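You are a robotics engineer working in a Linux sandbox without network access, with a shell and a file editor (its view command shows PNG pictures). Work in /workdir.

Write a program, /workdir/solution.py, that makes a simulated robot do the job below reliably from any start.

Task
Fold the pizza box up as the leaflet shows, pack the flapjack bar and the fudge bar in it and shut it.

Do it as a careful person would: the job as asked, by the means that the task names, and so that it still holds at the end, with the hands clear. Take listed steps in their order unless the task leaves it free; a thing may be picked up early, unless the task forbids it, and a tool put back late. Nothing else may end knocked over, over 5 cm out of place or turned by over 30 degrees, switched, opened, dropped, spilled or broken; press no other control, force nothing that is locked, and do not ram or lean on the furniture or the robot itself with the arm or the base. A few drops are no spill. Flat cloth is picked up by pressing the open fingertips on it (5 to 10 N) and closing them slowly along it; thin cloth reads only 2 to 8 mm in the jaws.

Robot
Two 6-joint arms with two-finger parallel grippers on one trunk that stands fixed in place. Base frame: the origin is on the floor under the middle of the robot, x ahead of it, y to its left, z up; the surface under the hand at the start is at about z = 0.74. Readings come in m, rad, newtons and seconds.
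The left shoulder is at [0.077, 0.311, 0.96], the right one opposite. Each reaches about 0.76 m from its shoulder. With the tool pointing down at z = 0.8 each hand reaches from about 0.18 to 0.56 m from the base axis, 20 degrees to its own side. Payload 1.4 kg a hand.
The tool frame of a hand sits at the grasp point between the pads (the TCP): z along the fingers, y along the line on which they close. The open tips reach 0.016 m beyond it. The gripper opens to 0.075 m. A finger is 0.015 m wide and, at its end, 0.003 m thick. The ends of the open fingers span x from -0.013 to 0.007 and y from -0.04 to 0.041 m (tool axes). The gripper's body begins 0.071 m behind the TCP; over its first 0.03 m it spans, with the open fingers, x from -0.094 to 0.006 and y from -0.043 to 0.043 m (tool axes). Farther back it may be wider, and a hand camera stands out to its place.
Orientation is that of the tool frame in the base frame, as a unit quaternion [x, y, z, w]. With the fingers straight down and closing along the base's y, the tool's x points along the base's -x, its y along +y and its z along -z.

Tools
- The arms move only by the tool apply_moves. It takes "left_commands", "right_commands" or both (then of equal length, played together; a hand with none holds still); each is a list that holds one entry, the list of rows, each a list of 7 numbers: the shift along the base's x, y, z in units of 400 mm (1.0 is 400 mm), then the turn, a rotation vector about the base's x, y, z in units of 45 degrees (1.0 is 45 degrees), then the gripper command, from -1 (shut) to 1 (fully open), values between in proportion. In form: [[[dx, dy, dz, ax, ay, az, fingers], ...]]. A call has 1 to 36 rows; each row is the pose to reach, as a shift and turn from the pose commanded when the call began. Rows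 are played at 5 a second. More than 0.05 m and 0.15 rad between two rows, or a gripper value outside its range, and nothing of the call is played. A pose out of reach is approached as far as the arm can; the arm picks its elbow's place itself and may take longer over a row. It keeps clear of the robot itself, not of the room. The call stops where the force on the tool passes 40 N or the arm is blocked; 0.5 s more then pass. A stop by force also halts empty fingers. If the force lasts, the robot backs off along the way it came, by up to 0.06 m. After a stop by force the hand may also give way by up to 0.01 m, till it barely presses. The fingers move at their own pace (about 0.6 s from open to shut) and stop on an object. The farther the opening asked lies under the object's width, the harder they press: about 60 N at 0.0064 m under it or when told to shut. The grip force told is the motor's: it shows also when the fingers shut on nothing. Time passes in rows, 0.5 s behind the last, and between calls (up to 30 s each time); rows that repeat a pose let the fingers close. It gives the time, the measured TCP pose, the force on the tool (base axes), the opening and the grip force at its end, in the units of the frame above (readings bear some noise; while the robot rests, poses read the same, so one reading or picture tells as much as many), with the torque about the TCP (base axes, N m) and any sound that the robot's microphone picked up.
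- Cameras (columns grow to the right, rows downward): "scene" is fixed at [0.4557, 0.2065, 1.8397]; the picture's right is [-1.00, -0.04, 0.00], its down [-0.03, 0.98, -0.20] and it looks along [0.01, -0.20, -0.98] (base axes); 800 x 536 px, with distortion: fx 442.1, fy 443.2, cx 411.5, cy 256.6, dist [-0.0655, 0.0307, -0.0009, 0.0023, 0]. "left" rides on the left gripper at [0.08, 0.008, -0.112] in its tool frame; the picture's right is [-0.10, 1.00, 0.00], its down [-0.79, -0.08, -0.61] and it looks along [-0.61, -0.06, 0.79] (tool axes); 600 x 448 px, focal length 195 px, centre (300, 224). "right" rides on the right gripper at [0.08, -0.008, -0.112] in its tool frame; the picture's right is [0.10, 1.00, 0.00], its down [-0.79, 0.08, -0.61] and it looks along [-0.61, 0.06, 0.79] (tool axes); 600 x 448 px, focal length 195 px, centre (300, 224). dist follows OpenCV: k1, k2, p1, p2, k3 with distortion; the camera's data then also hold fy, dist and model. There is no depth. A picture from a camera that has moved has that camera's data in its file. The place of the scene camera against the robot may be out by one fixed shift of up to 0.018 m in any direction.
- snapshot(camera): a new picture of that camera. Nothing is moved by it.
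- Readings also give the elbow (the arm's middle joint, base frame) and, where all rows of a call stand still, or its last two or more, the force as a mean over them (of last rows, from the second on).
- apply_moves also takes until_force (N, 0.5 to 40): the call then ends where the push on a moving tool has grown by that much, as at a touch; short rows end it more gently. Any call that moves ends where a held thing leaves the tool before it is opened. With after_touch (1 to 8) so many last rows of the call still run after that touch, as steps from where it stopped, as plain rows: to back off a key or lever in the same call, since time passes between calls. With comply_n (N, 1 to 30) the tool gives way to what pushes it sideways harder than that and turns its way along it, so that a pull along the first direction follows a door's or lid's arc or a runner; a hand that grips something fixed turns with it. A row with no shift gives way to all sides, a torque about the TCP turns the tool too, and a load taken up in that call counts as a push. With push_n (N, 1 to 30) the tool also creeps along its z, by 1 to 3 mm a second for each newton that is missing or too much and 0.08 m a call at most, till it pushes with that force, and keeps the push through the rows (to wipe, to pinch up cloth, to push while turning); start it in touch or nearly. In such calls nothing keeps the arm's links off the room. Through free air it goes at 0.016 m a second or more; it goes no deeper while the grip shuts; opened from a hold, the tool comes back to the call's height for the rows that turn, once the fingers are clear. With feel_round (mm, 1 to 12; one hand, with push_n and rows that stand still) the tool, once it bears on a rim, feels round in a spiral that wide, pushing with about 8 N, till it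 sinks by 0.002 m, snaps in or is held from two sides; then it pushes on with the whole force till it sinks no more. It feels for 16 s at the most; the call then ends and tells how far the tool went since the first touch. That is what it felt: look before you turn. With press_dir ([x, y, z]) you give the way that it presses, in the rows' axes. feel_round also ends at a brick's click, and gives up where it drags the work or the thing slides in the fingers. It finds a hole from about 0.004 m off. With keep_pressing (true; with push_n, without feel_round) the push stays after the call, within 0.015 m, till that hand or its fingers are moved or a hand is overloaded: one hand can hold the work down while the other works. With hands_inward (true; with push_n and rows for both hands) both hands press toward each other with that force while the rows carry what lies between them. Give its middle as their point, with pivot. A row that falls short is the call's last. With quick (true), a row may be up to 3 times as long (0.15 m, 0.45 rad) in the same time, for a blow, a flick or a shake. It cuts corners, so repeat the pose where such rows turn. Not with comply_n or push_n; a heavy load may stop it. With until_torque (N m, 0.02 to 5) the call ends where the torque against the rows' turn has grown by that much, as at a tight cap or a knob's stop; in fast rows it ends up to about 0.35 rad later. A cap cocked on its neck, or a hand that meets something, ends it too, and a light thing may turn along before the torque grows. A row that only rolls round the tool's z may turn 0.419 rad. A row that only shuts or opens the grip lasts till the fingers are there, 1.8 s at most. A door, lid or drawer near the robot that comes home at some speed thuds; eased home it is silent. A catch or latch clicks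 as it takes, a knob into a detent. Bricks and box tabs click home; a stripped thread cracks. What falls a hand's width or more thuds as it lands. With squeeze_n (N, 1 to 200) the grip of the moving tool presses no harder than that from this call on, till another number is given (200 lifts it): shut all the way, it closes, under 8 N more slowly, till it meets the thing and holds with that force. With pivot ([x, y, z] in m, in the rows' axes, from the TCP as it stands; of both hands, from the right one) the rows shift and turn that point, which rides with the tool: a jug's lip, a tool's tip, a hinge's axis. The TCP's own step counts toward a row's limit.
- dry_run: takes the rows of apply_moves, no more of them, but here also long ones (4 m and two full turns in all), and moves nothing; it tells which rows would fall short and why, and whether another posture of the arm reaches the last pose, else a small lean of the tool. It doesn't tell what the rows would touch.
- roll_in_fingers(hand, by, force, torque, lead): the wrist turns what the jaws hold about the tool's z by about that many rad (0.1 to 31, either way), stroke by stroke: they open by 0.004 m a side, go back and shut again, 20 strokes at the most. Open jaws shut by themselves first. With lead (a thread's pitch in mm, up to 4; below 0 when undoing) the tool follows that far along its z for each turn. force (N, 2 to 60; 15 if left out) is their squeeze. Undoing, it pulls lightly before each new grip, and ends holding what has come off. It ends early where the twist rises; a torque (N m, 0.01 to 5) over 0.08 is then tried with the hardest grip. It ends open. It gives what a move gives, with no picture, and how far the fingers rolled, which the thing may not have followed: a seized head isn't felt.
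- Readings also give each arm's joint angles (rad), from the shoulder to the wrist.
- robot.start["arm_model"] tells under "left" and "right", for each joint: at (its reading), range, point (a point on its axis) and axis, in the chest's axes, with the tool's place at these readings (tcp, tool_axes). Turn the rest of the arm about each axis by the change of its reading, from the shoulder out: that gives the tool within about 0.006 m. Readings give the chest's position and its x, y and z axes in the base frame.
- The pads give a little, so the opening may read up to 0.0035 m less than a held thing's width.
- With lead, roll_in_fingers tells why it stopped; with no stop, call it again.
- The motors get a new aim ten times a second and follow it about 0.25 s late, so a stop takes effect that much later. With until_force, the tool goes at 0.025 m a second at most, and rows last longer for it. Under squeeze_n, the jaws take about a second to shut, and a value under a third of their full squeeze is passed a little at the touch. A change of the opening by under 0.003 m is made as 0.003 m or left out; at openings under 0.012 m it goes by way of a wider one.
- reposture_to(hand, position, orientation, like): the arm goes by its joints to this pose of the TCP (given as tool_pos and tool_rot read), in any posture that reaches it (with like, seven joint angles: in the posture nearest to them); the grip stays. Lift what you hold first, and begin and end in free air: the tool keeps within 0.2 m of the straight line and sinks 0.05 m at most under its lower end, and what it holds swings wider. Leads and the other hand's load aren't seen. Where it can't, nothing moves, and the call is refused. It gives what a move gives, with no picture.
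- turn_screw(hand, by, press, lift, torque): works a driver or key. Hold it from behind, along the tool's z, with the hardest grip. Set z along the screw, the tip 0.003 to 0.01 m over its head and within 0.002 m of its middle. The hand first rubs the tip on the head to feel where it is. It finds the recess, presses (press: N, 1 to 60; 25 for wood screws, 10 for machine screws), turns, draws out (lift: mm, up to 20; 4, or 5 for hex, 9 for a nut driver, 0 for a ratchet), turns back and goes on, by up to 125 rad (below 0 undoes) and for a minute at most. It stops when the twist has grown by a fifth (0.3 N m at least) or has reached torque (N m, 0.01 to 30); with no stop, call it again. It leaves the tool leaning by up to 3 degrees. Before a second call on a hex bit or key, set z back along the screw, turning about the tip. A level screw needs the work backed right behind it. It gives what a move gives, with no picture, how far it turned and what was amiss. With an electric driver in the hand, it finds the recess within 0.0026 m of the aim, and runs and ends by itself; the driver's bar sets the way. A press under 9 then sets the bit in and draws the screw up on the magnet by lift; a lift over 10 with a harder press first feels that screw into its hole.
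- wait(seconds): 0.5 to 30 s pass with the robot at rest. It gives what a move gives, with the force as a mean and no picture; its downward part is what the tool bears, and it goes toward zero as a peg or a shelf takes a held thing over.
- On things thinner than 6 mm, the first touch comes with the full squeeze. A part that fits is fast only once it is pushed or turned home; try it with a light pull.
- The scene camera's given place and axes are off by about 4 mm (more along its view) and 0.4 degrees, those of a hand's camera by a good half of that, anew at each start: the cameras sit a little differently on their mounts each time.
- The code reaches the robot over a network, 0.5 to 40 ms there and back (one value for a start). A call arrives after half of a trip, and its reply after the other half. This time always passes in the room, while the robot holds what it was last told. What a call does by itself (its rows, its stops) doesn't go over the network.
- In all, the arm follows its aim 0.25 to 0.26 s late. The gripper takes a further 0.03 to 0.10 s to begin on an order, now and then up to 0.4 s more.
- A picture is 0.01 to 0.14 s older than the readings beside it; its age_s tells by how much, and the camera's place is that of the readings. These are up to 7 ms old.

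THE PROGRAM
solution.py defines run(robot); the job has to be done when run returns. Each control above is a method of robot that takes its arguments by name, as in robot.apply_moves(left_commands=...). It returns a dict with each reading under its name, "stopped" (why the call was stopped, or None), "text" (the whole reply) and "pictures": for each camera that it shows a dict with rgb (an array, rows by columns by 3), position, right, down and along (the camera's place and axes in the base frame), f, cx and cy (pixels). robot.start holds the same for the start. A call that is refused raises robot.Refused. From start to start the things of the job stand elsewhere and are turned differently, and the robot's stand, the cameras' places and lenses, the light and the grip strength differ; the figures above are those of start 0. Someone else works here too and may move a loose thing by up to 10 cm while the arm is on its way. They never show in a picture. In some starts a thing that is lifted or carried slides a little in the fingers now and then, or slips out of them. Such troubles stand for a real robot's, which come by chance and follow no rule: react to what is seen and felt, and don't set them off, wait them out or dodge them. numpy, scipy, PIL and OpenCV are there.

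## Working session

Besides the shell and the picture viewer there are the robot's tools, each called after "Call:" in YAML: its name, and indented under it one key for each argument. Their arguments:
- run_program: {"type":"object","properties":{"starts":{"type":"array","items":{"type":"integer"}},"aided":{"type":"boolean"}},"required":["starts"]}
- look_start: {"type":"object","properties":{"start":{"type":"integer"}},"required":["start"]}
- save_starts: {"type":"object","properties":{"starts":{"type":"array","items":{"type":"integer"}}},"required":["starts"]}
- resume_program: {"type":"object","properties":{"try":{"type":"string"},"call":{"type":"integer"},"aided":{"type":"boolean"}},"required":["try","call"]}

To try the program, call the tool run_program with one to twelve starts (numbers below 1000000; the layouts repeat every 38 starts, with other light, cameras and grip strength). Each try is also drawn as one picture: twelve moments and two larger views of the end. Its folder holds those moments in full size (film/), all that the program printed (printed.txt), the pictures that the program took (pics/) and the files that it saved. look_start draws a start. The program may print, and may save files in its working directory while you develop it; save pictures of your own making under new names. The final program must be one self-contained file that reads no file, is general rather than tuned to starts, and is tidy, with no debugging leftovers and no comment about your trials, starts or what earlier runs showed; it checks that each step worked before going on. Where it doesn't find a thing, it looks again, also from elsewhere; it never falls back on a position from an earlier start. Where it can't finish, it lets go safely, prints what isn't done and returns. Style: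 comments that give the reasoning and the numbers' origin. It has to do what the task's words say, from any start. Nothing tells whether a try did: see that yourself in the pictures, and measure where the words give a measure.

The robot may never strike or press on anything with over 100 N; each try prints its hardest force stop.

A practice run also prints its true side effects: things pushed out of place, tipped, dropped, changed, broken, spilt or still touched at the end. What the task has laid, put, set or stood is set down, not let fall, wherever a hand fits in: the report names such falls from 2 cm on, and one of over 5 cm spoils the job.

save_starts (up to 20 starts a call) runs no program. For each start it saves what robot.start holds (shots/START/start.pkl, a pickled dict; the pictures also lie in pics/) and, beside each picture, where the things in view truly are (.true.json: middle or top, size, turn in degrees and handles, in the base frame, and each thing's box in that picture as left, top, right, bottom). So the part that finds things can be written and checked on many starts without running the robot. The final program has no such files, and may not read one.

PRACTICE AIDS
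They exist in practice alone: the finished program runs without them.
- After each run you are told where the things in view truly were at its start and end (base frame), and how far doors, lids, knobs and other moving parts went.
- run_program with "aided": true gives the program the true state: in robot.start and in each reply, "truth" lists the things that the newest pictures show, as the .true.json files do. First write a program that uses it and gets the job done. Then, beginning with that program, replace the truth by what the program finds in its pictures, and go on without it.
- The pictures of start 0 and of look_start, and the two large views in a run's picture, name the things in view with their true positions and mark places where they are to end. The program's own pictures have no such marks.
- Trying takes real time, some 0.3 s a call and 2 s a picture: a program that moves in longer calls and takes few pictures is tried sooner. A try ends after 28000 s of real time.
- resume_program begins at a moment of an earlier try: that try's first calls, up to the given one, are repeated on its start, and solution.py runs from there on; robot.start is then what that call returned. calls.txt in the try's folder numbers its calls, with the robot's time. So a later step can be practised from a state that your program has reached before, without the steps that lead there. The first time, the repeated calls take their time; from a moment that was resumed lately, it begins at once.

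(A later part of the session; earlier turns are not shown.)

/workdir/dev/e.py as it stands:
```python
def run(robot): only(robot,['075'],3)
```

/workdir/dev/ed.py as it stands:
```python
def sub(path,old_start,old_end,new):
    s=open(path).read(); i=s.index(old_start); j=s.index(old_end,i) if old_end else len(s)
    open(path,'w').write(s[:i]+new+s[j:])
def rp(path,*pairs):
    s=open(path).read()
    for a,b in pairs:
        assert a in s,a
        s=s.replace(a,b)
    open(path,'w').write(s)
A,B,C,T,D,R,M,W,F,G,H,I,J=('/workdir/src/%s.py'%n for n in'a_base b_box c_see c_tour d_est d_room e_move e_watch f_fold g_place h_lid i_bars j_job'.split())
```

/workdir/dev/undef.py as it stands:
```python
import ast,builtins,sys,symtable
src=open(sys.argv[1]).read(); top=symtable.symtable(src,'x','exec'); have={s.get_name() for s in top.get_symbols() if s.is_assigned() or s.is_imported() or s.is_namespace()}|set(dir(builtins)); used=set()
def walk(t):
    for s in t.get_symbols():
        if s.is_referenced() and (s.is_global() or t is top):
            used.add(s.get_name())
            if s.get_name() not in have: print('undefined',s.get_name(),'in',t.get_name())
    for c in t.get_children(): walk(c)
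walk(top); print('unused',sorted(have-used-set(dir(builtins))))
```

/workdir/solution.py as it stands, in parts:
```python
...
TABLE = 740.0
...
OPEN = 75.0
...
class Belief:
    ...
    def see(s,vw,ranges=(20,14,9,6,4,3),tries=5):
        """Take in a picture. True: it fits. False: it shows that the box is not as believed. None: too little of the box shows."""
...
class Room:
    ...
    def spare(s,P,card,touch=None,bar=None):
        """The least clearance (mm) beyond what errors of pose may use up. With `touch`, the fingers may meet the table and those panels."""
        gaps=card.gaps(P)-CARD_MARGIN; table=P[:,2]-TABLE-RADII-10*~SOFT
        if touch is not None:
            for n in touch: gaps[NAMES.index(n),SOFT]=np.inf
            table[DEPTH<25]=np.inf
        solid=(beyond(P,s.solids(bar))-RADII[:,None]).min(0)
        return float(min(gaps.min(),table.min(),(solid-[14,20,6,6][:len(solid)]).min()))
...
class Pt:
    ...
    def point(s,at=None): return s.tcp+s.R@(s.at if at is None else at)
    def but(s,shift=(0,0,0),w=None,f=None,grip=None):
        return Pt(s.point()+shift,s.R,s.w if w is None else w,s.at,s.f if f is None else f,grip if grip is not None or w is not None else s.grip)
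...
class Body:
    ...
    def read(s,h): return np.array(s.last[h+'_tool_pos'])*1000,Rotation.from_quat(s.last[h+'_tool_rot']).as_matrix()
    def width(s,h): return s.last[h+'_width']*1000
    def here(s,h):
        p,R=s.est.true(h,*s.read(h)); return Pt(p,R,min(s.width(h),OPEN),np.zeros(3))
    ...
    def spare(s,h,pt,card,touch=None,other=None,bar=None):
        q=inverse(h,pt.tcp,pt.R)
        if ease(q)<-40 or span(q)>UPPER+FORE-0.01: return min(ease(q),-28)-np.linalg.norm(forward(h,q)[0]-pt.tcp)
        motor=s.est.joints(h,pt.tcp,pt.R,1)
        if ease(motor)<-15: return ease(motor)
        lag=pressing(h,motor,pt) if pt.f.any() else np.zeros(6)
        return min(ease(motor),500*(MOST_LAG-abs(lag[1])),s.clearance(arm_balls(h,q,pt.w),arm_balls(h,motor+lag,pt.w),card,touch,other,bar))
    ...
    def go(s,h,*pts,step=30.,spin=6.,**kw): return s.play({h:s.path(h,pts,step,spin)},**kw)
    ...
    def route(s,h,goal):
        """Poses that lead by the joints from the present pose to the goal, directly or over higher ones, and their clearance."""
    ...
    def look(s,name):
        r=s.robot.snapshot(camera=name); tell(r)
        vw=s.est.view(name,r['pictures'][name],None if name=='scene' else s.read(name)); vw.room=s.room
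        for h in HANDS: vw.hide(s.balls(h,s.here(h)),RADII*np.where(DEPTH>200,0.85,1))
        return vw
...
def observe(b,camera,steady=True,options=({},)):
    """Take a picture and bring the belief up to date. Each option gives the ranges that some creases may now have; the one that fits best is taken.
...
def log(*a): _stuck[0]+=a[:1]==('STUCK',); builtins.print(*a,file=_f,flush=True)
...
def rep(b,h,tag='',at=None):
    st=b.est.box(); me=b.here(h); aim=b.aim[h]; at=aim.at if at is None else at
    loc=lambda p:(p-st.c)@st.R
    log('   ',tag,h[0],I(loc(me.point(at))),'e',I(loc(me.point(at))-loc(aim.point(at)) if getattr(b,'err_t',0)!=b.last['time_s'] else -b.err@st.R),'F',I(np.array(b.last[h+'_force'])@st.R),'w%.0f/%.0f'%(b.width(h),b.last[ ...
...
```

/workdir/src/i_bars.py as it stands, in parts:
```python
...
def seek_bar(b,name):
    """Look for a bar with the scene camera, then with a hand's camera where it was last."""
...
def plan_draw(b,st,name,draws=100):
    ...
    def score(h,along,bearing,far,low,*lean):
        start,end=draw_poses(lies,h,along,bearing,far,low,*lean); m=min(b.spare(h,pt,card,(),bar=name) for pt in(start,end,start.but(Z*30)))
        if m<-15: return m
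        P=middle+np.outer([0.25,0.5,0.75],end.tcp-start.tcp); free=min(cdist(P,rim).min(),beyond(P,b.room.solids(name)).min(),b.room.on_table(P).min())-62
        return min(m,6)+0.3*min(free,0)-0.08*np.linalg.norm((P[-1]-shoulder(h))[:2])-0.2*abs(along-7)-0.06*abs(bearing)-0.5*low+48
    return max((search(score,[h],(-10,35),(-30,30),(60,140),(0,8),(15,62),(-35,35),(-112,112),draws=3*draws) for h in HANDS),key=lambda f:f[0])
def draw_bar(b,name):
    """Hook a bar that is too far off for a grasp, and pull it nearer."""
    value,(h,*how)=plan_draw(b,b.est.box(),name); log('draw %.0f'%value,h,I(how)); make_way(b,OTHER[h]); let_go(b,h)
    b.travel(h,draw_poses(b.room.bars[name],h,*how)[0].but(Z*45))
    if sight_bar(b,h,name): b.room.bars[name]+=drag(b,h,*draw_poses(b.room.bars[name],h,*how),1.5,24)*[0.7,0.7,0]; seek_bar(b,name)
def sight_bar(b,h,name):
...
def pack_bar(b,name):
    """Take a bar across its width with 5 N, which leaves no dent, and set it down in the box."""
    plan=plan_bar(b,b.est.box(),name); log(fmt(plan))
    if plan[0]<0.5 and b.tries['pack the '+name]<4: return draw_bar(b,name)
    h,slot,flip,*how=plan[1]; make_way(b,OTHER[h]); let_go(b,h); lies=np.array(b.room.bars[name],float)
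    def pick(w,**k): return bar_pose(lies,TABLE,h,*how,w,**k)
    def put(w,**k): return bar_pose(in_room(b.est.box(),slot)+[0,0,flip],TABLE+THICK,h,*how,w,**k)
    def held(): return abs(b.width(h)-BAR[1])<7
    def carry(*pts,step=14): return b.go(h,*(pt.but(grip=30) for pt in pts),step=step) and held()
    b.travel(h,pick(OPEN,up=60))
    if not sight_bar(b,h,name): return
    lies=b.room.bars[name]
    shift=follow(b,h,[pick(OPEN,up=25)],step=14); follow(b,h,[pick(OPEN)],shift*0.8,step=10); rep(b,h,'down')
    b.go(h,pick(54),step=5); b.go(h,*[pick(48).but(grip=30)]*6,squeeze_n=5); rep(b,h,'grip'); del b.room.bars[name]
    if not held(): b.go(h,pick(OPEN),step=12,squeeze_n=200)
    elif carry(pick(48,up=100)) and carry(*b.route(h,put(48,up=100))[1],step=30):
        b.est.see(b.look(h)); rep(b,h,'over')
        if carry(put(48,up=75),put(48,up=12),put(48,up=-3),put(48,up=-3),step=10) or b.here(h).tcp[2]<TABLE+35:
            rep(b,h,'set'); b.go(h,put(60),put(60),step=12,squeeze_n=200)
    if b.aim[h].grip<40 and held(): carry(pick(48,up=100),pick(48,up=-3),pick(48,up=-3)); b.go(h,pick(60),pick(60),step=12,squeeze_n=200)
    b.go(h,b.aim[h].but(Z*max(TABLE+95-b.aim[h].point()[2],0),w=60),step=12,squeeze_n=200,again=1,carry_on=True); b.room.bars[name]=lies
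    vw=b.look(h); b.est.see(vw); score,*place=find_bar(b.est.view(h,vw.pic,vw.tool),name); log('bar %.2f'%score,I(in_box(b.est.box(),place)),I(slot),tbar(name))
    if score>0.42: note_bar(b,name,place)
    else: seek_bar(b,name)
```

```bash
cd /workdir; cat > /tmp/p.py <<'E'
exec(open('/workdir/dev/ed.py').read())
rp(I,("for pt in(start,end,start.but(Z*30)))\n        if m<-15: return m\n","for pt in(start,end,start.but(Z*30)))\n        if m>-15: m=min(m,*(b.spare(h,start.but((end.tcp-start.tcp)*t),card,(),bar=name) for t in(0.25,0.5,0.75)))\n        if m<-15: return m\n"),
("*[0.7,0.7,0]; seek_bar(b,name)","*[0.7,0.7,0]; b.outcomes=({},); seek_bar(b,name)"))
sub(I,"    if not held(): b.go(h,pick(OPEN),step=12","    vw=b.look(h); b.est.see(vw)",'''    try:
        if held() and carry(pick(48,up=100)) and carry(*b.route(h,put(48,up=100))[1],step=30):
            observe(b,h); carry(put(48,up=75),put(48,up=12),put(48,up=-3),put(48,up=-3),step=10); rep(b,h,'set')
    except Stuck as why: log('pack:',why)
    if held() and b.here(h).point(b.aim[h].at)[2]>TABLE+32:
        b.outcomes=({},); carry(b.aim[h].but(Z*max(TABLE+110-b.aim[h].point()[2],0)),*b.route(h,pick(48,up=100))[1][-1:],pick(48,up=-3),pick(48,up=-3)); rep(b,h,'back')
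    b.go(h,*[b.aim[h].but(w=max(b.width(h),60))]*2,step=12,squeeze_n=200,again=1,carry_on=True)
    b.go(h,b.aim[h].but(Z*max(TABLE+95-b.aim[h].point()[2],0)),step=12,again=1,carry_on=True); b.room.bars[name]=lies
''')
rp(I,("*b.route(h,pick(48,up=100))[1][-1:],","pick(48,up=100),"))
E
python3 /tmp/p.py; : > dev/e.py; sh dev/mk.sh; python3 dev/undef.py solution.py; sed -n '/^def pack_bar/,$p' src/i_bars.py | cut -c1-200 | tail -20
```

```text
unused ['I1', 'box_state', 'finger', 'only', 'run']
    def pick(w,**k): return bar_pose(lies,TABLE,h,*how,w,**k)
    def put(w,**k): return bar_pose(in_room(b.est.box(),slot)+[0,0,flip],TABLE+THICK,h,*how,w,**k)
    def held(): return abs(b.width(h)-BAR[1])<7
    def carry(*pts,step=14): return b.go(h,*(pt.but(grip=30) for pt in pts),step=step) and held()
    b.travel(h,pick(OPEN,up=60))
    if not sight_bar(b,h,name): return
    lies=b.room.bars[name]
    shift=follow(b,h,[pick(OPEN,up=25)],step=14); follow(b,h,[pick(OPEN)],shift*0.8,step=10); rep(b,h,'down')
    b.go(h,pick(54),step=5); b.go(h,*[pick(48).but(grip=30)]*6,squeeze_n=5); rep(b,h,'grip'); del b.room.bars[name]
    try:
        if held() and carry(pick(48,up=100)) and carry(*b.route(h,put(48,up=100))[1],step=30):
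            observe(b,h); carry(put(48,up=75),put(48,up=12),put(48,up=-3),put(48,up=-3),step=10); rep(b,h,'set')
    except Stuck as why: log('pack:',why)
    if held() and b.here(h).point(b.aim[h].at)[2]>TABLE+32:
        b.outcomes=({},); carry(b.aim[h].but(Z*max(TABLE+110-b.aim[h].point()[2],0)),pick(48,up=100),pick(48,up=-3),pick(48,up=-3)); rep(b,h,'back')
    b.go(h,*[b.aim[h].but(w=max(b.width(h),60))]*2,step=12,squeeze_n=200,again=1,carry_on=True)
    b.go(h,b.aim[h].but(Z*max(TABLE+95-b.aim[h].point()[2],0)),step=12,again=1,carry_on=True); b.room.bars[name]=lies
    vw=b.look(h); b.est.see(vw); score,*place=find_bar(b.est.view(h,vw.pic,vw.tool),name); log('bar %.2f'%score,I(in_box(b.est.box(),place)),I(slot),tbar(name))
    if score>0.42: note_bar(b,name,place)
    else: seek_bar(b,name)
```

Call:
run_program:
  starts: [1,3,4,5,8,10,11,12,13,14,15,17]
  aided: true

```text
start 1: the program crashed; ended at 1288 s after 560 calls; force stops 0; side effects: stall box lid is still touched; picture: runs/080_start1/film.png
truly, at the start (base frame, m): pizza box middle [0.388, -0.151, 0.741], turned 156.0 degrees; flapjack bar middle [0.337, 0.07, 0.748], turned -144.0 degrees; pizza box inside top [0.388, -0.152, 0.743], turned 156.0 degrees; fudge bar middle [0.563, 0.134, 0.748], turned 123.0 degrees; pizza box right side middle [0.285, -0.104, 0.741], turned to 0.0 degrees (shut 90.0, open 0.0); pizza box right back ear middle [0.237, -0.212, 0.741], turned to 0.0 degrees (shut 90.0, open 0.0); pizza box back wall middle [0.34, -0.259, 0.741], turned to -0.0 degrees (shut 90.0, open 0.0); pizza box right front ear middle [0.333, 0.003, 0.741], turned to -0.0 degrees (shut 90.0, open 0.0); pizza box front wall middle [0.437, -0.043, 0.741], turned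 to -0.0 degrees (shut 90.0, open 0.0); pizza box wall top middle [0.449, -0.015, 0.741], turned to -0.0 degrees (shut 90.0, open 0.0); pizza box left side middle [0.492, -0.197, 0.741], turned to -0.0 degrees (shut 90.0, open 0.0); pizza box right lid wing middle [0.199, -0.323, 0.741], turned to 0.0 degrees (shut 90.0, open 0.0); pizza box left back ear middle [0.443, -0.304, 0.741], turned to 0.0 degrees (shut 90.0, open 0.0); pizza box inner wall middle [0.461, 0.012, 0.741], turned to -0.0 degrees (shut 90.0, open 0.0); pizza box lid middle [0.294, -0.362, 0.741], turned to 0.0 degrees (shut 90.0, open 0.0); pizza box left front ear middle [0.54, -0.09, 0.741], turned to -0.0 degrees (shut 90.0, open 0.0)
truly, at the end (base frame, m): pizza box middle [0.468, 0.056, 0.741], turned 163.0 degrees; pizza box inside top [0.467, 0.054, 0.743], turned 163.0 degrees; fudge bar middle [0.432, 0.065, 0.751], turned 75.0 degrees; pizza box lid middle [0.447, -0.011, 0.862], turned to 58.9 degrees (shut 90.0, open 0.0); pizza box right lid wing middle [0.375, 0.032, 0.854], turned to 92.0 degrees (shut 90.0, open 0.0); pizza box lid flap middle [0.466, 0.052, 0.945], turned to 34.4 degrees (shut 90.0, open 0.0); pizza box right back ear middle [0.387, -0.011, 0.768], turned to 91.2 degrees (shut 90.0, open 0.0); pizza box back wall middle [0.437, -0.043, 0.765], turned to 62.9 degrees (shut 90.0, open 0.0); pizza box right side middle [0.385, 0.082, 0.768], turned to 89.1 degrees (shut 90.0, open 0.0); pizza box wall top middle [0.494, 0.14, 0.795], turned to 82.1 degrees (shut 90.0, open 0.0); pizza box inner wall middle [0.493, 0.137, 0.769], turned to 97.0 degrees (shut 90.0, open 0.0); pizza box front wall middle [0.495, 0.144, 0.768], turned to 89.5 degrees (shut 90.0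, open 0.0); leaflet middle [0.816, -0.181, 0.873], turned -88.0 degrees
truly, parts that move: pizza box right side turns from 90 (shut) to 0 (open) degrees: 0 at the start, 0 to 140.7 on the way, 89.1 at the end; pizza box right back ear turns from 90 (shut) to 0 (open) degrees: 0 at the start, -9.7 to 164 on the way, 91.2 at the end; pizza box back wall turns from 90 (shut) to 0 (open) degrees: -0 at the start, -0.8 to 90.5 on the way, 62.9 at the end; pizza box right front ear turns from 90 (shut) to 0 (open) degrees: -0 at the start, -9.5 to 152 on the way, 89.6 at the end; pizza box front wall turns from 90 (shut) to 0 (open) degrees: -0 at the start, -0.3 to 91.1 on the way, 89.5 at the end; pizza box wall top turns from 90 (shut) to 0 (open) degrees: -0 at the start, -0.1 to 83.8 on the way, 82.1 at the end; pizza box left side turns from 90 (shut) to 0 (open) degrees: -0 at the start, -0 to 139.7 on the way, 89.1 at the end; pizza box right lid wing turns from 90 (shut) to 0 (open) degrees: 0 at the start, 0 to 158.3 on the way, 92 at the end
Traceback (most recent call last):
  File "solution.py", line 1560, in run
    b=Body(robot); work(b)
                   ~~~~^^^
  File "solution.py", line 1562, in work
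    try: left=do_job(b)
              ~~~~~~^^^
  File "solution.py", line 1556, in do_job
    take_step(b,step)
    ~~~~~~~~~^^^^^^^^
  File "solution.py", line 1649, in take_step
    _n[0]+=1; save(b,str(_n[0])); log('@%d %s'%(_n[0],b.last['time_s'])); _take0(b,step)
                                                                          ~~~~~~^^^^^^^^
  File "solution.py", line 1545, in take_step
    step.do(b,plan)
    ~~~~~~~^^^^^^^^
  File "solution.py", line 1535, in <lambda>
    if not b.checked: return Step('check the lid',lambda b,st,draws:(0,),lambda b,plan:check_lid(b),0,None)
                                                                                       ~~~~~~~~~^^^
  File "solution.py", line 1395, in check_lid
    go_to_view(b,h,st.c+st.R@[20,0,50],near=eye); views.append(b.look(h)); place,angles=lid_state(st,views); b.est.locate(place,5); record(b,views[-1],None); log(I((views[-1].p-st.c)@st.R))
                                                                                                                                    ~~~~~~^^^^^^^^^^^^^^^^^^
  File "solution.py", line 1635, in record
    log('  v%d%s'%(_cnt[0],vw.name[0]),{True:'',False:'FAIL',None:'none'}[seen],'%.2f/%d'%(vw.share,vw.count),tstr(_shot[0]) if T else '~'+bstr(st),'ERR '+' '.join(bad) if bad else '')
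                                                                                           ^^^^^^^^
AttributeError: 'View' object has no attribute 'share'

start 3: the program crashed; ended at 1195 s after 546 calls; force stops 12, the hardest at 47 N; side effects: none; picture: runs/080_start3/film.png
truly, at the start (base frame, m): pizza box middle [0.504, -0.237, 0.741], turned 149.0 degrees; flapjack bar middle [0.592, 0.11, 0.748], turned -95.0 degrees; pizza box inside top [0.503, -0.238, 0.743], turned 149.0 degrees; fudge bar middle [0.674, 0.019, 0.748], turned -139.0 degrees; pizza box right back ear middle [0.347, -0.28, 0.741], turned to 0.0 degrees (shut 90.0, open 0.0); pizza box right lid wing middle [0.296, -0.386, 0.741], turned to 0.0 degrees (shut 90.0, open 0.0); pizza box back wall middle [0.444, -0.338, 0.741], turned to -0.0 degrees (shut 90.0, open 0.0); pizza box right side middle [0.407, -0.179, 0.741], turned to 0.0 degrees (shut 90.0, open 0.0); pizza box lid middle [0.386, -0.436, 0.741], turned to 0.0 degrees (shut 90.0, open 0.0); pizza box left back ear middle [0.541, -0.395, 0.741], turned to 0.0 degrees (shut 90.0, open 0.0); pizza box lid flap middle [0.331, -0.529, 0.741], turned to 0.0 degrees (shut 90.0, open 0.0); pizza box left lid wing middle [0.473, -0.491, 0.741], turned to 0.0 degrees (shut 90.0, open 0.0); pizza box right front ear middle [0.467, -0.078, 0.741], turned to -0.0 degrees (shut 90.0, open 0.0); pizza box left side middle [0.601, -0.294, 0.741], turned to 0.0 degrees (shut 90.0, open 0.0); pizza box front wall middle [0.564, -0.135, 0.741], turned to -0.0 degrees (shut 90.0, open 0.0); pizza box wall top middle [0.58, -0.109, 0.741], turned to -0.0 degrees (shut 90.0, open 0.0)
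truly, at the end (base frame, m): pizza box middle [0.44, -0.024, 0.741], turned 180.0 degrees; flapjack bar middle [0.436, 0.007, 0.751], turned -1.0 degrees; pizza box right lid wing middle [0.358, -0.027, 0.773], turned to 89.6 degrees (shut 90.0, open 0.0); pizza box lid middle [0.44, -0.031, 0.794], turned to 92.3 degrees (shut 90.0, open 0.0); pizza box right side middle [0.354, -0.024, 0.768], turned to 89.6 degrees (shut 90.0, open 0.0); pizza box wall top middle [0.441, 0.064, 0.795], turned to 78.8 degrees (shut 90.0, open 0.0); pizza box lid flap middle [0.441, 0.056, 0.772], turned to 87.5 degrees (shut 90.0, open 0.0); pizza box inner wall middle [0.441, 0.061, 0.77], turned to 100.2 degrees (shut 90.0, open 0.0); pizza box front wall middle [0.441, 0.068, 0.768], turned to 89.6 degrees (shut 90.0, open 0.0); pizza box right back ear middle [0.383, -0.111, 0.768], turned to 91.6 degrees (shut 90.0, open 0.0); pizza box back wall middle [0.44, -0.117, 0.768], turned to 87.9 degrees (shut 90.0, open 0.0); pizza box left lid wing middle [0.523, -0.028, 0.773], turned to 88.0 degrees (shut 90.0, open 0.0); pizza box left side middle [0.527, -0.024, 0.768], turned to 89.6 degrees (shut 90.0, open 0.0)
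truly, parts that move: pizza box right back ear turns from 90 (shut) to 0 (open) degrees: 0 at the start, -27.4 to 163.8 on the way, 91.6 at the end; pizza box right lid wing turns from 90 (shut) to 0 (open) degrees: 0 at the start, 0 to 159.4 on the way, 89.6 at the end; pizza box back wall turns from 90 (shut) to 0 (open) degrees: -0 at the start, -1.1 to 90.6 on the way, 87.9 at the end; pizza box right side turns from 90 (shut) to 0 (open) degrees: 0 at the start, 0 to 146.2 on the way, 89.6 at the end; pizza box lid turns from 90 (shut) to 0 (open) degrees: 0 at the start, -2.8 to 92.3 on the way, 92.3 at the end; pizza box left back ear turns from 90 (shut) to 0 (open) degrees: 0 at the start, -8.9 to 172 on the way, 91.6 at the end; pizza box lid flap turns from 90 (shut) to 0 (open) degrees: 0 at the start, 0 to 135.9 on the way, 87.5 at the end; pizza box left lid wing turns from 90 (shut) to 0 (open) degrees: 0 at the start, 0 to 148.5 on the way, 88 at the end
Traceback (most recent call last):
  File "solution.py", line 1560, in run
    b=Body(robot); work(b)
                   ~~~~^^^
  File "solution.py", line 1562, in work
    try: left=do_job(b)
              ~~~~~~^^^
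  File "solution.py", line 1556, in do_job
    take_step(b,step)
    ~~~~~~~~~^^^^^^^^
  File "solution.py", line 1649, in take_step
    _n[0]+=1; save(b,str(_n[0])); log('@%d %s'%(_n[0],b.last['time_s'])); _take0(b,step)
                                                                          ~~~~~~^^^^^^^^
  File "solution.py", line 1545, in take_step
    step.do(b,plan)
    ~~~~~~~^^^^^^^^
  File "solution.py", line 1535, in <lambda>
    if not b.checked: return Step('check the lid',lambda b,st,draws:(0,),lambda b,plan:check_lid(b),0,None)
                                                                                       ~~~~~~~~~^^^
  File "solution.py", line 1395, in check_lid
    go_to_view(b,h,st.c+st.R@[20,0,50],near=eye); views.append(b.look(h)); place,angles=lid_state(st,views); b.est.locate(place,5); record(b,views[-1],None); log(I((views[-1].p-st.c)@st.R))
                                                                                                                                    ~~~~~~^^^^^^^^^^^^^^^^^^
  File "solution.py", line 1635, in record
    log('  v%d%s'%(_cnt[0],vw.name[0]),{True:'',False:'FAIL',None:'none'}[seen],'%.2f/%d'%(vw.share,vw.count),tstr(_shot[0]) if T else '~'+bstr(st),'ERR '+' '.join(bad) if bad else '')
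                                                                                           ^^^^^^^^
AttributeError: 'View' object has no attribute 'share'

start 4: the program crashed; ended at 1253 s after 538 calls; force stops 1, the hardest at 40 N; side effects: stall box lid is still touched; picture: runs/080_start4/film.png
truly, at the start (base frame, m): pizza box middle [0.464, -0.081, 0.741], turned 112.0 degrees; flapjack bar middle [0.65, 0.298, 0.748], turned -121.0 degrees; pizza box inside top [0.463, -0.082, 0.743], turned 112.0 degrees; fudge bar middle [0.669, 0.141, 0.748], turned -150.0 degrees; pizza box left lid wing middle [0.286, -0.265, 0.741], turned to 0.0 degrees (shut 90.0, open 0.0); pizza box left back ear middle [0.398, -0.23, 0.741], turned to 0.0 degrees (shut 90.0, open 0.0); leaflet middle [0.64, -0.336, 0.873], turned -138.0 degrees; damson jam jar middle [0.357, -0.838, 0.787], turned -121.0 degrees; pizza box lid middle [0.25, -0.169, 0.741], turned to 0.0 degrees (shut 90.0, open 0.0); pizza box lid flap middle [0.15, -0.21, 0.741], turned to 0.0 degrees (shut 90.0, open 0.0); pizza box left side middle [0.507, -0.186, 0.741], turned to 0.0 degrees (shut 90.0, open 0.0); pizza box back wall middle [0.355, -0.126, 0.741], turned to -0.0 degrees (shut 90.0, open 0.0); lemon curd jar middle [0.279, -0.887, 0.787], turned -155.0 degrees
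truly, at the end (base frame, m): pizza box middle [0.443, 0.078, 0.741], turned 165.0 degrees; flapjack bar middle [0.409, 0.083, 0.751], turned 75.0 degrees; fudge bar middle [0.476, 0.07, 0.751], turned 75.0 degrees; pizza box lid middle [0.425, 0.011, 0.863], turned to 58.4 degrees (shut 90.0, open 0.0); pizza box right lid wing middle [0.351, 0.051, 0.854], turned to 89.8 degrees (shut 90.0, open 0.0); pizza box right back ear middle [0.364, 0.008, 0.769], turned to 90.3 degrees (shut 90.0, open 0.0); pizza box lid flap middle [0.443, 0.076, 0.94], turned to 46.6 degrees (shut 90.0, open 0.0); pizza box back wall middle [0.416, -0.022, 0.765], turned to 63.6 degrees (shut 90.0, open 0.0); pizza box right side middle [0.359, 0.1, 0.768], turned to 89.0 degrees (shut 90.0, open 0.0); pizza box left side middle [0.527, 0.055, 0.768], turned to 89.0 degrees (shut 90.0, open 0.0); pizza box wall top middle [0.467, 0.163, 0.795], turned to 80.9 degrees (shut 90.0, open 0.0); pizza box inner wall middle [0.466, 0.159, 0.769], turned to 98.2 degrees (shut 90.0, open 0.0); pizza box front wall middle [0.468, 0.166, 0.768], turned to 89.5 degrees (shut 90.0, open 0.0); leaflet middle [0.64, -0.336, 0.873], turned -138.0 degrees
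truly, parts that move: pizza box left lid wing turns from 90 (shut) to 0 (open) degrees: 0 at the start, 0 to 155.9 on the way, 87.4 at the end; pizza box left back ear turns from 90 (shut) to 0 (open) degrees: 0 at the start, -13.6 to 172 on the way, 90 at the end; pizza box lid turns from 90 (shut) to 0 (open) degrees: 0 at the start, -1.2 to 86.9 on the way, 58.4 at the end; pizza box lid flap turns from 90 (shut) to 0 (open) degrees: 0 at the start, 0 to 114.5 on the way, 46.6 at the end; pizza box left side turns from 90 (shut) to 0 (open) degrees: 0 at the start, 0 to 141.2 on the way, 89 at the end; pizza box back wall turns from 90 (shut) to 0 (open) degrees: -0 at the start, -0.6 to 90.7 on the way, 63.6 at the end; pizza box right lid wing turns from 90 (shut) to 0 (open) degrees: 0 at the start, 0 to 156.2 on the way, 89.8 at the end; pizza box right back ear turns from 90 (shut) to 0 (open) degrees: 0 at the start, -5.9 to 165.3 on the way, 90.3 at the end
Traceback (most recent call last):
  File "solution.py", line 1560, in run
    b=Body(robot); work(b)
                   ~~~~^^^
  File "solution.py", line 1562, in work
    try: left=do_job(b)
              ~~~~~~^^^
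  File "solution.py", line 1556, in do_job
    take_step(b,step)
    ~~~~~~~~~^^^^^^^^
  File "solution.py", line 1649, in take_step
    _n[0]+=1; save(b,str(_n[0])); log('@%d %s'%(_n[0],b.last['time_s'])); _take0(b,step)
                                                                          ~~~~~~^^^^^^^^
  File "solution.py", line 1545, in take_step
    step.do(b,plan)
    ~~~~~~~^^^^^^^^
  File "solution.py", line 1535, in <lambda>
    if not b.checked: return Step('check the lid',lambda b,st,draws:(0,),lambda b,plan:check_lid(b),0,None)
                                                                                       ~~~~~~~~~^^^
  File "solution.py", line 1395, in check_lid
    go_to_view(b,h,st.c+st.R@[20,0,50],near=eye); views.append(b.look(h)); place,angles=lid_state(st,views); b.est.locate(place,5); record(b,views[-1],None); log(I((views[-1].p-st.c)@st.R))
                                                                                                                                    ~~~~~~^^^^^^^^^^^^^^^^^^
  File "solution.py", line 1635, in record
    log('  v%d%s'%(_cnt[0],vw.name[0]),{True:'',False:'FAIL',None:'none'}[seen],'%.2f/%d'%(vw.share,vw.count),tstr(_shot[0]) if T else '~'+bstr(st),'ERR '+' '.join(bad) if bad else '')
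                                                                                           ^^^^^^^^
AttributeError: 'View' object has no attribute 'share'

start 5: the program crashed; ended at 1304 s after 572 calls; force stops 2, the hardest at 40 N; side effects: none; picture: runs/080_start5/film.png
truly, at the start (base frame, m): pizza box middle [0.483, -0.13, 0.741], turned 142.0 degrees; flapjack bar middle [0.45, 0.16, 0.748], turned -120.0 degrees; pizza box inside top [0.482, -0.131, 0.743], turned 142.0 degrees; fudge bar middle [0.621, 0.15, 0.748], turned 104.0 degrees; pizza box right back ear middle [0.322, -0.153, 0.741], turned to 0.0 degrees (shut 90.0, open 0.0); pizza box back wall middle [0.41, -0.223, 0.741], turned to -0.0 degrees (shut 90.0, open 0.0); pizza box right lid wing middle [0.257, -0.251, 0.741], turned to 0.0 degrees (shut 90.0, open 0.0); pizza box lid middle [0.341, -0.312, 0.741], turned to 0.0 degrees (shut 90.0, open 0.0); pizza box right side middle [0.394, -0.06, 0.741], turned to 0.0 degrees (shut 90.0, open 0.0); pizza box left back ear middle [0.5, -0.292, 0.741], turned to 0.0 degrees (shut 90.0, open 0.0); pizza box left lid wing middle [0.419, -0.378, 0.741], turned to 0.0 degrees (shut 90.0, open 0.0); pizza box lid flap middle [0.274, -0.397, 0.741], turned to 0.0 degrees (shut 90.0, open 0.0); pizza box left side middle [0.572, -0.2, 0.741], turned to -0.0 degrees (shut 90.0, open 0.0); pizza box right front ear middle [0.467, 0.032, 0.741], turned to -0.0 degrees (shut 90.0, open 0.0); pizza box front wall middle [0.556, -0.037, 0.741], turned to -0.0 degrees (shut 90.0, open 0.0); pizza box wall top middle [0.575, -0.013, 0.741], turned to -0.0 degrees (shut 90.0, open 0.0)
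truly, at the end (base frame, m): pizza box middle [0.477, -0.076, 0.741], turned 179.0 degrees; flapjack bar middle [0.441, -0.072, 0.751], turned 86.0 degrees; pizza box right lid wing middle [0.394, -0.079, 0.771], turned to 88.3 degrees (shut 90.0, open 0.0); pizza box right side middle [0.39, -0.075, 0.768], turned to 89.6 degrees (shut 90.0, open 0.0); pizza box lid middle [0.477, -0.083, 0.792], turned to 93.7 degrees (shut 90.0, open 0.0); pizza box right back ear middle [0.418, -0.163, 0.768], turned to 90.9 degrees (shut 90.0, open 0.0); pizza box back wall middle [0.476, -0.168, 0.768], turned to 87.9 degrees (shut 90.0, open 0.0); pizza box wall top middle [0.478, 0.013, 0.795], turned to 78.8 degrees (shut 90.0, open 0.0); pizza box lid flap middle [0.478, 0.005, 0.768], turned to 86.2 degrees (shut 90.0, open 0.0); pizza box inner wall middle [0.478, 0.009, 0.77], turned to 100.2 degrees (shut 90.0, open 0.0); pizza box front wall middle [0.478, 0.016, 0.768], turned to 89.6 degrees (shut 90.0, open 0.0); pizza box left side middle [0.563, -0.077, 0.768], turned to 89.6 degrees (shut 90.0, open 0.0); leaflet middle [0.826, -0.238, 0.873], turned -90.0 degrees
truly, parts that move: pizza box right back ear turns from 90 (shut) to 0 (open) degrees: 0 at the start, -10.2 to 165.4 on the way, 90.9 at the end; pizza box back wall turns from 90 (shut) to 0 (open) degrees: -0 at the start, -1.3 to 90.5 on the way, 87.9 at the end; pizza box right lid wing turns from 90 (shut) to 0 (open) degrees: 0 at the start, 0 to 154.9 on the way, 88.3 at the end; pizza box lid turns from 90 (shut) to 0 (open) degrees: 0 at the start, -1 to 93.7 on the way, 93.7 at the end; pizza box right side turns from 90 (shut) to 0 (open) degrees: 0 at the start, 0 to 141 on the way, 89.6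 at the end; pizza box left back ear turns from 90 (shut) to 0 (open) degrees: 0 at the start, -10.8 to 167.7 on the way, 90.7 at the end; pizza box left lid wing turns from 90 (shut) to 0 (open) degrees: 0 at the start, 0 to 153.1 on the way, 89.2 at the end; pizza box lid flap turns from 90 (shut) to 0 (open) degrees: 0 at the start, 0 to 130.9 on the way, 86.2 at the end
Traceback (most recent call last):
  File "solution.py", line 1560, in run
    b=Body(robot); work(b)
                   ~~~~^^^
  File "solution.py", line 1562, in work
    try: left=do_job(b)
              ~~~~~~^^^
  File "solution.py", line 1556, in do_job
    take_step(b,step)
    ~~~~~~~~~^^^^^^^^
  File "solution.py", line 1649, in take_step
    _n[0]+=1; save(b,str(_n[0])); log('@%d %s'%(_n[0],b.last['time_s'])); _take0(b,step)
                                                                          ~~~~~~^^^^^^^^
  File "solution.py", line 1545, in take_step
    step.do(b,plan)
    ~~~~~~~^^^^^^^^
  File "solution.py", line 1535, in <lambda>
    if not b.checked: return Step('check the lid',lambda b,st,draws:(0,),lambda b,plan:check_lid(b),0,None)
                                                                                       ~~~~~~~~~^^^
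  File "solution.py", line 1395, in check_lid
    go_to_view(b,h,st.c+st.R@[20,0,50],near=eye); views.append(b.look(h)); place,angles=lid_state(st,views); b.est.locate(place,5); record(b,views[-1],None); log(I((views[-1].p-st.c)@st.R))
                                                                                                                                    ~~~~~~^^^^^^^^^^^^^^^^^^
  File "solution.py", line 1635, in record
    log('  v%d%s'%(_cnt[0],vw.name[0]),{True:'',False:'FAIL',None:'none'}[seen],'%.2f/%d'%(vw.share,vw.count),tstr(_shot[0]) if T else '~'+bstr(st),'ERR '+' '.join(bad) if bad else '')
                                                                                           ^^^^^^^^
AttributeError: 'View' object has no attribute 'share'

start 8: the program ran to its end; ended at 1014 s after 426 calls; force stops 0; side effects: none; picture: runs/080_start8/film.png
truly, at the start (base frame, m): pizza box middle [0.397, -0.204, 0.741], turned 140.0 degrees; flapjack bar middle [0.618, -0.024, 0.748], turned 30.0 degrees; pizza box inside top [0.396, -0.205, 0.743], turned 140.0 degrees; fudge bar middle [0.673, 0.123, 0.748], turned -129.0 degrees; pizza box right side middle [0.311, -0.131, 0.741], turned to 0.0 degrees (shut 90.0, open 0.0); pizza box back wall middle [0.321, -0.294, 0.741], turned to -0.0 degrees (shut 90.0, open 0.0); pizza box right back ear middle [0.235, -0.22, 0.741], turned to 0.0 degrees (shut 90.0, open 0.0); pizza box left side middle [0.484, -0.277, 0.741], turned to 0.0 degrees (shut 90.0, open 0.0); pizza box front wall middle [0.474, -0.114, 0.741], turned to -0.0 degrees (shut 90.0, open 0.0); pizza box left back ear middle [0.407, -0.366, 0.741], turned to 0.0 degrees (shut 90.0, open 0.0); pizza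 box right front ear middle [0.387, -0.041, 0.741], turned to -0.0 degrees (shut 90.0, open 0.0); pizza box lid middle [0.248, -0.38, 0.741], turned to 0.0 degrees (shut 90.0, open 0.0); pizza box wall top middle [0.493, -0.091, 0.741], turned to -0.0 degrees (shut 90.0, open 0.0); pizza box right lid wing middle [0.167, -0.316, 0.741], turned to 0.0 degrees (shut 90.0, open 0.0); pizza box left front ear middle [0.559, -0.187, 0.741], turned to -0.0 degrees (shut 90.0, open 0.0); pizza box inner wall middle [0.512, -0.068, 0.741], turned to -0.0 degrees (shut 90.0, open 0.0)
truly, at the end (base frame, m): pizza box middle [0.363, -0.123, 0.742], turned 150.0 degrees; flapjack bar middle [0.618, -0.024, 0.748], turned 30.0 degrees; pizza box inside top [0.363, -0.124, 0.743], turned 150.0 degrees; fudge bar middle [0.673, 0.123, 0.748], turned -129.0 degrees; pizza box lid middle [0.247, -0.323, 0.741], turned to 0.0 degrees (shut 90.0, open 0.0); pizza box left lid wing middle [0.334, -0.377, 0.742], turned to 0.3 degrees (shut 90.0, open 0.0); pizza box lid flap middle [0.193, -0.416, 0.742], turned to 0.0 degrees (shut 90.0, open 0.0); pizza box left back ear middle [0.372, -0.23, 0.772], turned to 89.8 degrees (shut 90.0, open 0.0); pizza box right lid wing middle [0.157, -0.274, 0.742], turned to 0.0 degrees (shut 90.0, open 0.0); pizza box back wall middle [0.304, -0.225, 0.741], turned to -0.0 degrees (shut 90.0, open 0.0); pizza box right back ear middle [0.266, -0.168, 0.772], turned to 90.2 degrees (shut 90.0, open 0.0); leaflet middle [0.538, -0.521, 0.873], turned -145.0 degrees; pizza box left side middle [0.442, -0.168, 0.768], turned to 81.0 degrees (shut 90.0, open 0.0); pizza box right side middle [0.285, -0.077, 0.768], turned to 81.6 degrees (shut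 90.0, open 0.0); pizza box left front ear middle [0.463, -0.075, 0.772], turned to 83.3 degrees (shut 90.0, open 0.0); pizza box right front ear middle [0.356, -0.012, 0.772], turned to 82.6 degrees (shut 90.0, open 0.0)
truly, parts that move: pizza box right side turns from 90 (shut) to 0 (open) degrees: 0 at the start, 0 to 142 on the way, 81.6 at the end; pizza box back wall turns from 90 (shut) to 0 (open) degrees: -0 at the start, -0.8 to 0.1 on the way, -0 at the end; pizza box right back ear turns from 90 (shut) to 0 (open) degrees: 0 at the start, -15.4 to 165.8 on the way, 90.2 at the end; pizza box left side turns from 90 (shut) to 0 (open) degrees: 0 at the start, 0 to 141.2 on the way, 81 at the end; pizza box front wall turns from 90 (shut) to 0 (open) degrees: -0 at the start, -0.2 to 92.1 on the way, 24.5 at the end; pizza box left back ear turns from 90 (shut) to 0 (open) degrees: 0 at the start, -13.4 to 164.9 on the way, 89.8 at the end; pizza box right front ear turns from 90 (shut) to 0 (open) degrees: -0 at the start, -15.6 to 152.8 on the way, 82.6 at the end; pizza box lid turns from 90 (shut) to 0 (open) degrees: 0 at the start, -0.2 to 0.2 on the way, 0 at the end
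Not done: roll the front, and what follows it.

start 10: the program ran to its end; ended at 1153 s after 509 calls; force stops 2, the hardest at 40 N; side effects: none; picture: runs/080_start10/film.png
truly, at the start (base frame, m): pizza box middle [0.351, -0.053, 0.741], turned 160.0 degrees; flapjack bar middle [0.584, 0.187, 0.748], turned -2.0 degrees; pizza box inside top [0.35, -0.054, 0.743], turned 160.0 degrees; fudge bar middle [0.717, 0.048, 0.748], turned -7.0 degrees; pizza box right back ear middle [0.205, -0.126, 0.741], turned to 0.0 degrees (shut 90.0, open 0.0); pizza box right side middle [0.244, -0.015, 0.741], turned to 0.0 degrees (shut 90.0, open 0.0); pizza box back wall middle [0.311, -0.164, 0.741], turned to -0.0 degrees (shut 90.0, open 0.0); pizza box right lid wing middle [0.175, -0.24, 0.741], turned to 0.0 degrees (shut 90.0, open 0.0); pizza box lid middle [0.273, -0.271, 0.741], turned to 0.0 degrees (shut 90.0, open 0.0); pizza box right front ear middle [0.283, 0.096, 0.741], turned to -0.0 degrees (shut 90.0, open 0.0); pizza box left back ear middle [0.418, -0.201, 0.741], turned to 0.0 degrees (shut 90.0, open 0.0); pizza box left side middle [0.457, -0.091, 0.741], turned to 0.0 degrees (shut 90.0, open 0.0); pizza box front wall middle [0.39, 0.059, 0.741], turned to -0.0 degrees (shut 90.0, open 0.0); pizza box wall top middle [0.4, 0.087, 0.741], turned to -0.0 degrees (shut 90.0, open 0.0); pizza box left lid wing middle [0.369, -0.308, 0.741], turned to 0.0 degrees (shut 90.0, open 0.0); pizza box inner wall middle [0.41, 0.115, 0.741], turned to -0.0 degrees (shut 90.0, open 0.0)
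truly, at the end (base frame, m): pizza box middle [0.432, 0.01, 0.741], turned 171.0 degrees; flapjack bar middle [0.46, 0.0, 0.751], turned -101.0 degrees; pizza box inside top [0.432, 0.008, 0.743], turned 171.0 degrees; fudge bar middle [0.73, 0.083, 0.748], turned -32.0 degrees; pizza box lid flap middle [0.387, -0.284, 0.865], turned to 51.0 degrees (shut 90.0, open 0.0); pizza box right lid wing middle [0.32, -0.185, 0.825], turned to 90.0 degrees (shut 90.0, open 0.0); pizza box lid middle [0.4, -0.203, 0.805], turned to -1.1 degrees (shut 90.0, open 0.0); pizza box left lid wing middle [0.482, -0.21, 0.825], turned to 89.0 degrees (shut 90.0, open 0.0); leaflet middle [0.601, -0.365, 0.873], turned -124.0 degrees; pizza box wall top middle [0.446, 0.098, 0.795], turned to 83.5 degrees (shut 90.0, open 0.0); pizza box back wall middle [0.415, -0.104, 0.754], turned to 27.7 degrees (shut 90.0, open 0.0); pizza box right back ear middle [0.362, -0.066, 0.769], turned to 95.2 degrees (shut 90.0, open 0.0); pizza box front wall middle [0.446, 0.101, 0.768], turned to 89.5 degrees (shut 90.0, open 0.0); pizza box inner wall middle [0.445, 0.094, 0.769], turned to 95.7 degrees (shut 90.0, open 0.0); pizza box left back ear middle [0.476, -0.086, 0.769], turned to 90.4 degrees (shut 90.0, open 0.0); pizza box right side middle [0.346, 0.023, 0.768], turned to 88.9 degrees (shut 90.0, open 0.0)
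truly, parts that move: pizza box right back ear turns from 90 (shut) to 0 (open) degrees: 0 at the start, -10.6 to 165.1 on the way, 95.2 at the end; pizza box right side turns from 90 (shut) to 0 (open) degrees: 0 at the start, 0 to 140.1 on the way, 88.9 at the end; pizza box back wall turns from 90 (shut) to 0 (open) degrees: -0 at the start, -1.6 to 75.9 on the way, 27.7 at the end; pizza box right lid wing turns from 90 (shut) to 0 (open) degrees: 0 at the start, 0 to 157.5 on the way, 90 at the end; pizza box lid turns from 90 (shut) to 0 (open) degrees: 0 at the start, -5.3 to 5.2 on the way, -1.1 at the end; pizza box right front ear turns from 90 (shut) to 0 (open) degrees: -0 at the start, -10.6 to 147.2 on the way, 89.6 at the end; pizza box left back ear turns from 90 (shut) to 0 (open) degrees: 0 at the start, -12.1 to 164.8 on the way, 90.4 at the end; pizza box left side turns from 90 (shut) to 0 (open) degrees: 0 at the start, 0 to 140.5 on the way, 89 at the end
Not done: pack the fudge, and what follows it.

start 11: the program ran to its end; ended at 536 s after 201 calls; force stops 0; side effects: none; picture: runs/080_start11/film.png
truly, at the start (base frame, m): pizza box middle [0.389, -0.167, 0.741], turned 130.0 degrees; flapjack bar middle [0.502, 0.139, 0.748], turned -36.0 degrees; pizza box inside top [0.388, -0.168, 0.743], turned 130.0 degrees; fudge bar middle [0.599, 0.002, 0.748], turned -126.0 degrees; pizza box back wall middle [0.298, -0.242, 0.741], turned to -0.0 degrees (shut 90.0, open 0.0); pizza box right back ear middle [0.227, -0.155, 0.741], turned to 0.0 degrees (shut 90.0, open 0.0); pizza box right side middle [0.317, -0.08, 0.741], turned to 0.0 degrees (shut 90.0, open 0.0); pizza box left back ear middle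 [0.371, -0.329, 0.741], turned to 0.0 degrees (shut 90.0, open 0.0); pizza box left side middle [0.461, -0.254, 0.741], turned to 0.0 degrees (shut 90.0, open 0.0); pizza box lid middle [0.211, -0.314, 0.741], turned to 0.0 degrees (shut 90.0, open 0.0); pizza box front wall middle [0.481, -0.092, 0.741], turned to -0.0 degrees (shut 90.0, open 0.0); pizza box right lid wing middle [0.143, -0.237, 0.741], turned to 0.0 degrees (shut 90.0, open 0.0); pizza box left lid wing middle [0.274, -0.396, 0.741], turned to 0.0 degrees (shut 90.0, open 0.0); pizza box right front ear middle [0.408, -0.005, 0.741], turned to -0.0 degrees (shut 90.0, open 0.0); pizza box wall top middle [0.504, -0.073, 0.741], turned to -0.0 degrees (shut 90.0, open 0.0); pizza box left front ear middle [0.552, -0.18, 0.741], turned to -0.0 degrees (shut 90.0, open 0.0)
truly, at the end (base frame, m): pizza box middle [0.377, -0.151, 0.742], turned 99.0 degrees; flapjack bar middle [0.502, 0.139, 0.748], turned -36.0 degrees; pizza box inside top [0.375, -0.151, 0.743], turned 99.0 degrees; fudge bar middle [0.601, 0.003, 0.748], turned -125.0 degrees; pizza box left back ear middle [0.276, -0.259, 0.768], turned to -0.6 degrees (shut 90.0, open 0.0); pizza box left lid wing middle [0.162, -0.291, 0.742], turned to 0.0 degrees (shut 90.0, open 0.0); pizza box left side middle [0.392, -0.24, 0.768], turned to 83.0 degrees (shut 90.0, open 0.0); pizza box back wall middle [0.26, -0.17, 0.742], turned to 0.3 degrees (shut 90.0, open 0.0); pizza box lid middle [0.149, -0.189, 0.742], turned to -0.4 degrees (shut 90.0, open 0.0); leaflet middle [0.564, -0.39, 0.873], turned -143.0 degrees; pizza box left front ear middle [0.508, -0.221, 0.768], turned to -0.6 degrees (shut 90.0, open 0.0); pizza box right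 back ear middle [0.249, -0.09, 0.769], turned to 17.8 degrees (shut 90.0, open 0.0); pizza box right side middle [0.362, -0.062, 0.768], turned to 82.2 degrees (shut 90.0, open 0.0); pizza box right lid wing middle [0.128, -0.088, 0.742], turned to 0.2 degrees (shut 90.0, open 0.0); pizza box front wall middle [0.494, -0.132, 0.742], turned to 0.1 degrees (shut 90.0, open 0.0); pizza box wall top middle [0.523, -0.127, 0.742], turned to 0.3 degrees (shut 90.0, open 0.0)
truly, parts that move: pizza box back wall turns from 90 (shut) to 0 (open) degrees: -0 at the start, -6.5 to 0.4 on the way, 0.3 at the end; pizza box right back ear turns from 90 (shut) to 0 (open) degrees: 0 at the start, -11.1 to 37.9 on the way, 17.8 at the end; pizza box right side turns from 90 (shut) to 0 (open) degrees: 0 at the start, 0 to 140 on the way, 82.2 at the end; pizza box left back ear turns from 90 (shut) to 0 (open) degrees: 0 at the start, -12.6 to 0.1 on the way, -0.6 at the end; pizza box left side turns from 90 (shut) to 0 (open) degrees: 0 at the start, 0 to 140.7 on the way, 83 at the end; pizza box lid turns from 90 (shut) to 0 (open) degrees: 0 at the start, -0.5 to 4.3 on the way, -0.4 at the end; pizza box front wall turns from 90 (shut) to 0 (open) degrees: -0 at the start, -0 to 1.8 on the way, 0.1 at the end; pizza box right lid wing turns from 90 (shut) to 0 (open) degrees: 0 at the start, 0 to 0.2 on the way, 0.2 at the end
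Not done: turn bear+, and what follows it.

start 12: the program crashed; ended at 1196 s after 496 calls; force stops 1, the hardest at 40 N; side effects: none; picture: runs/080_start12/film.png
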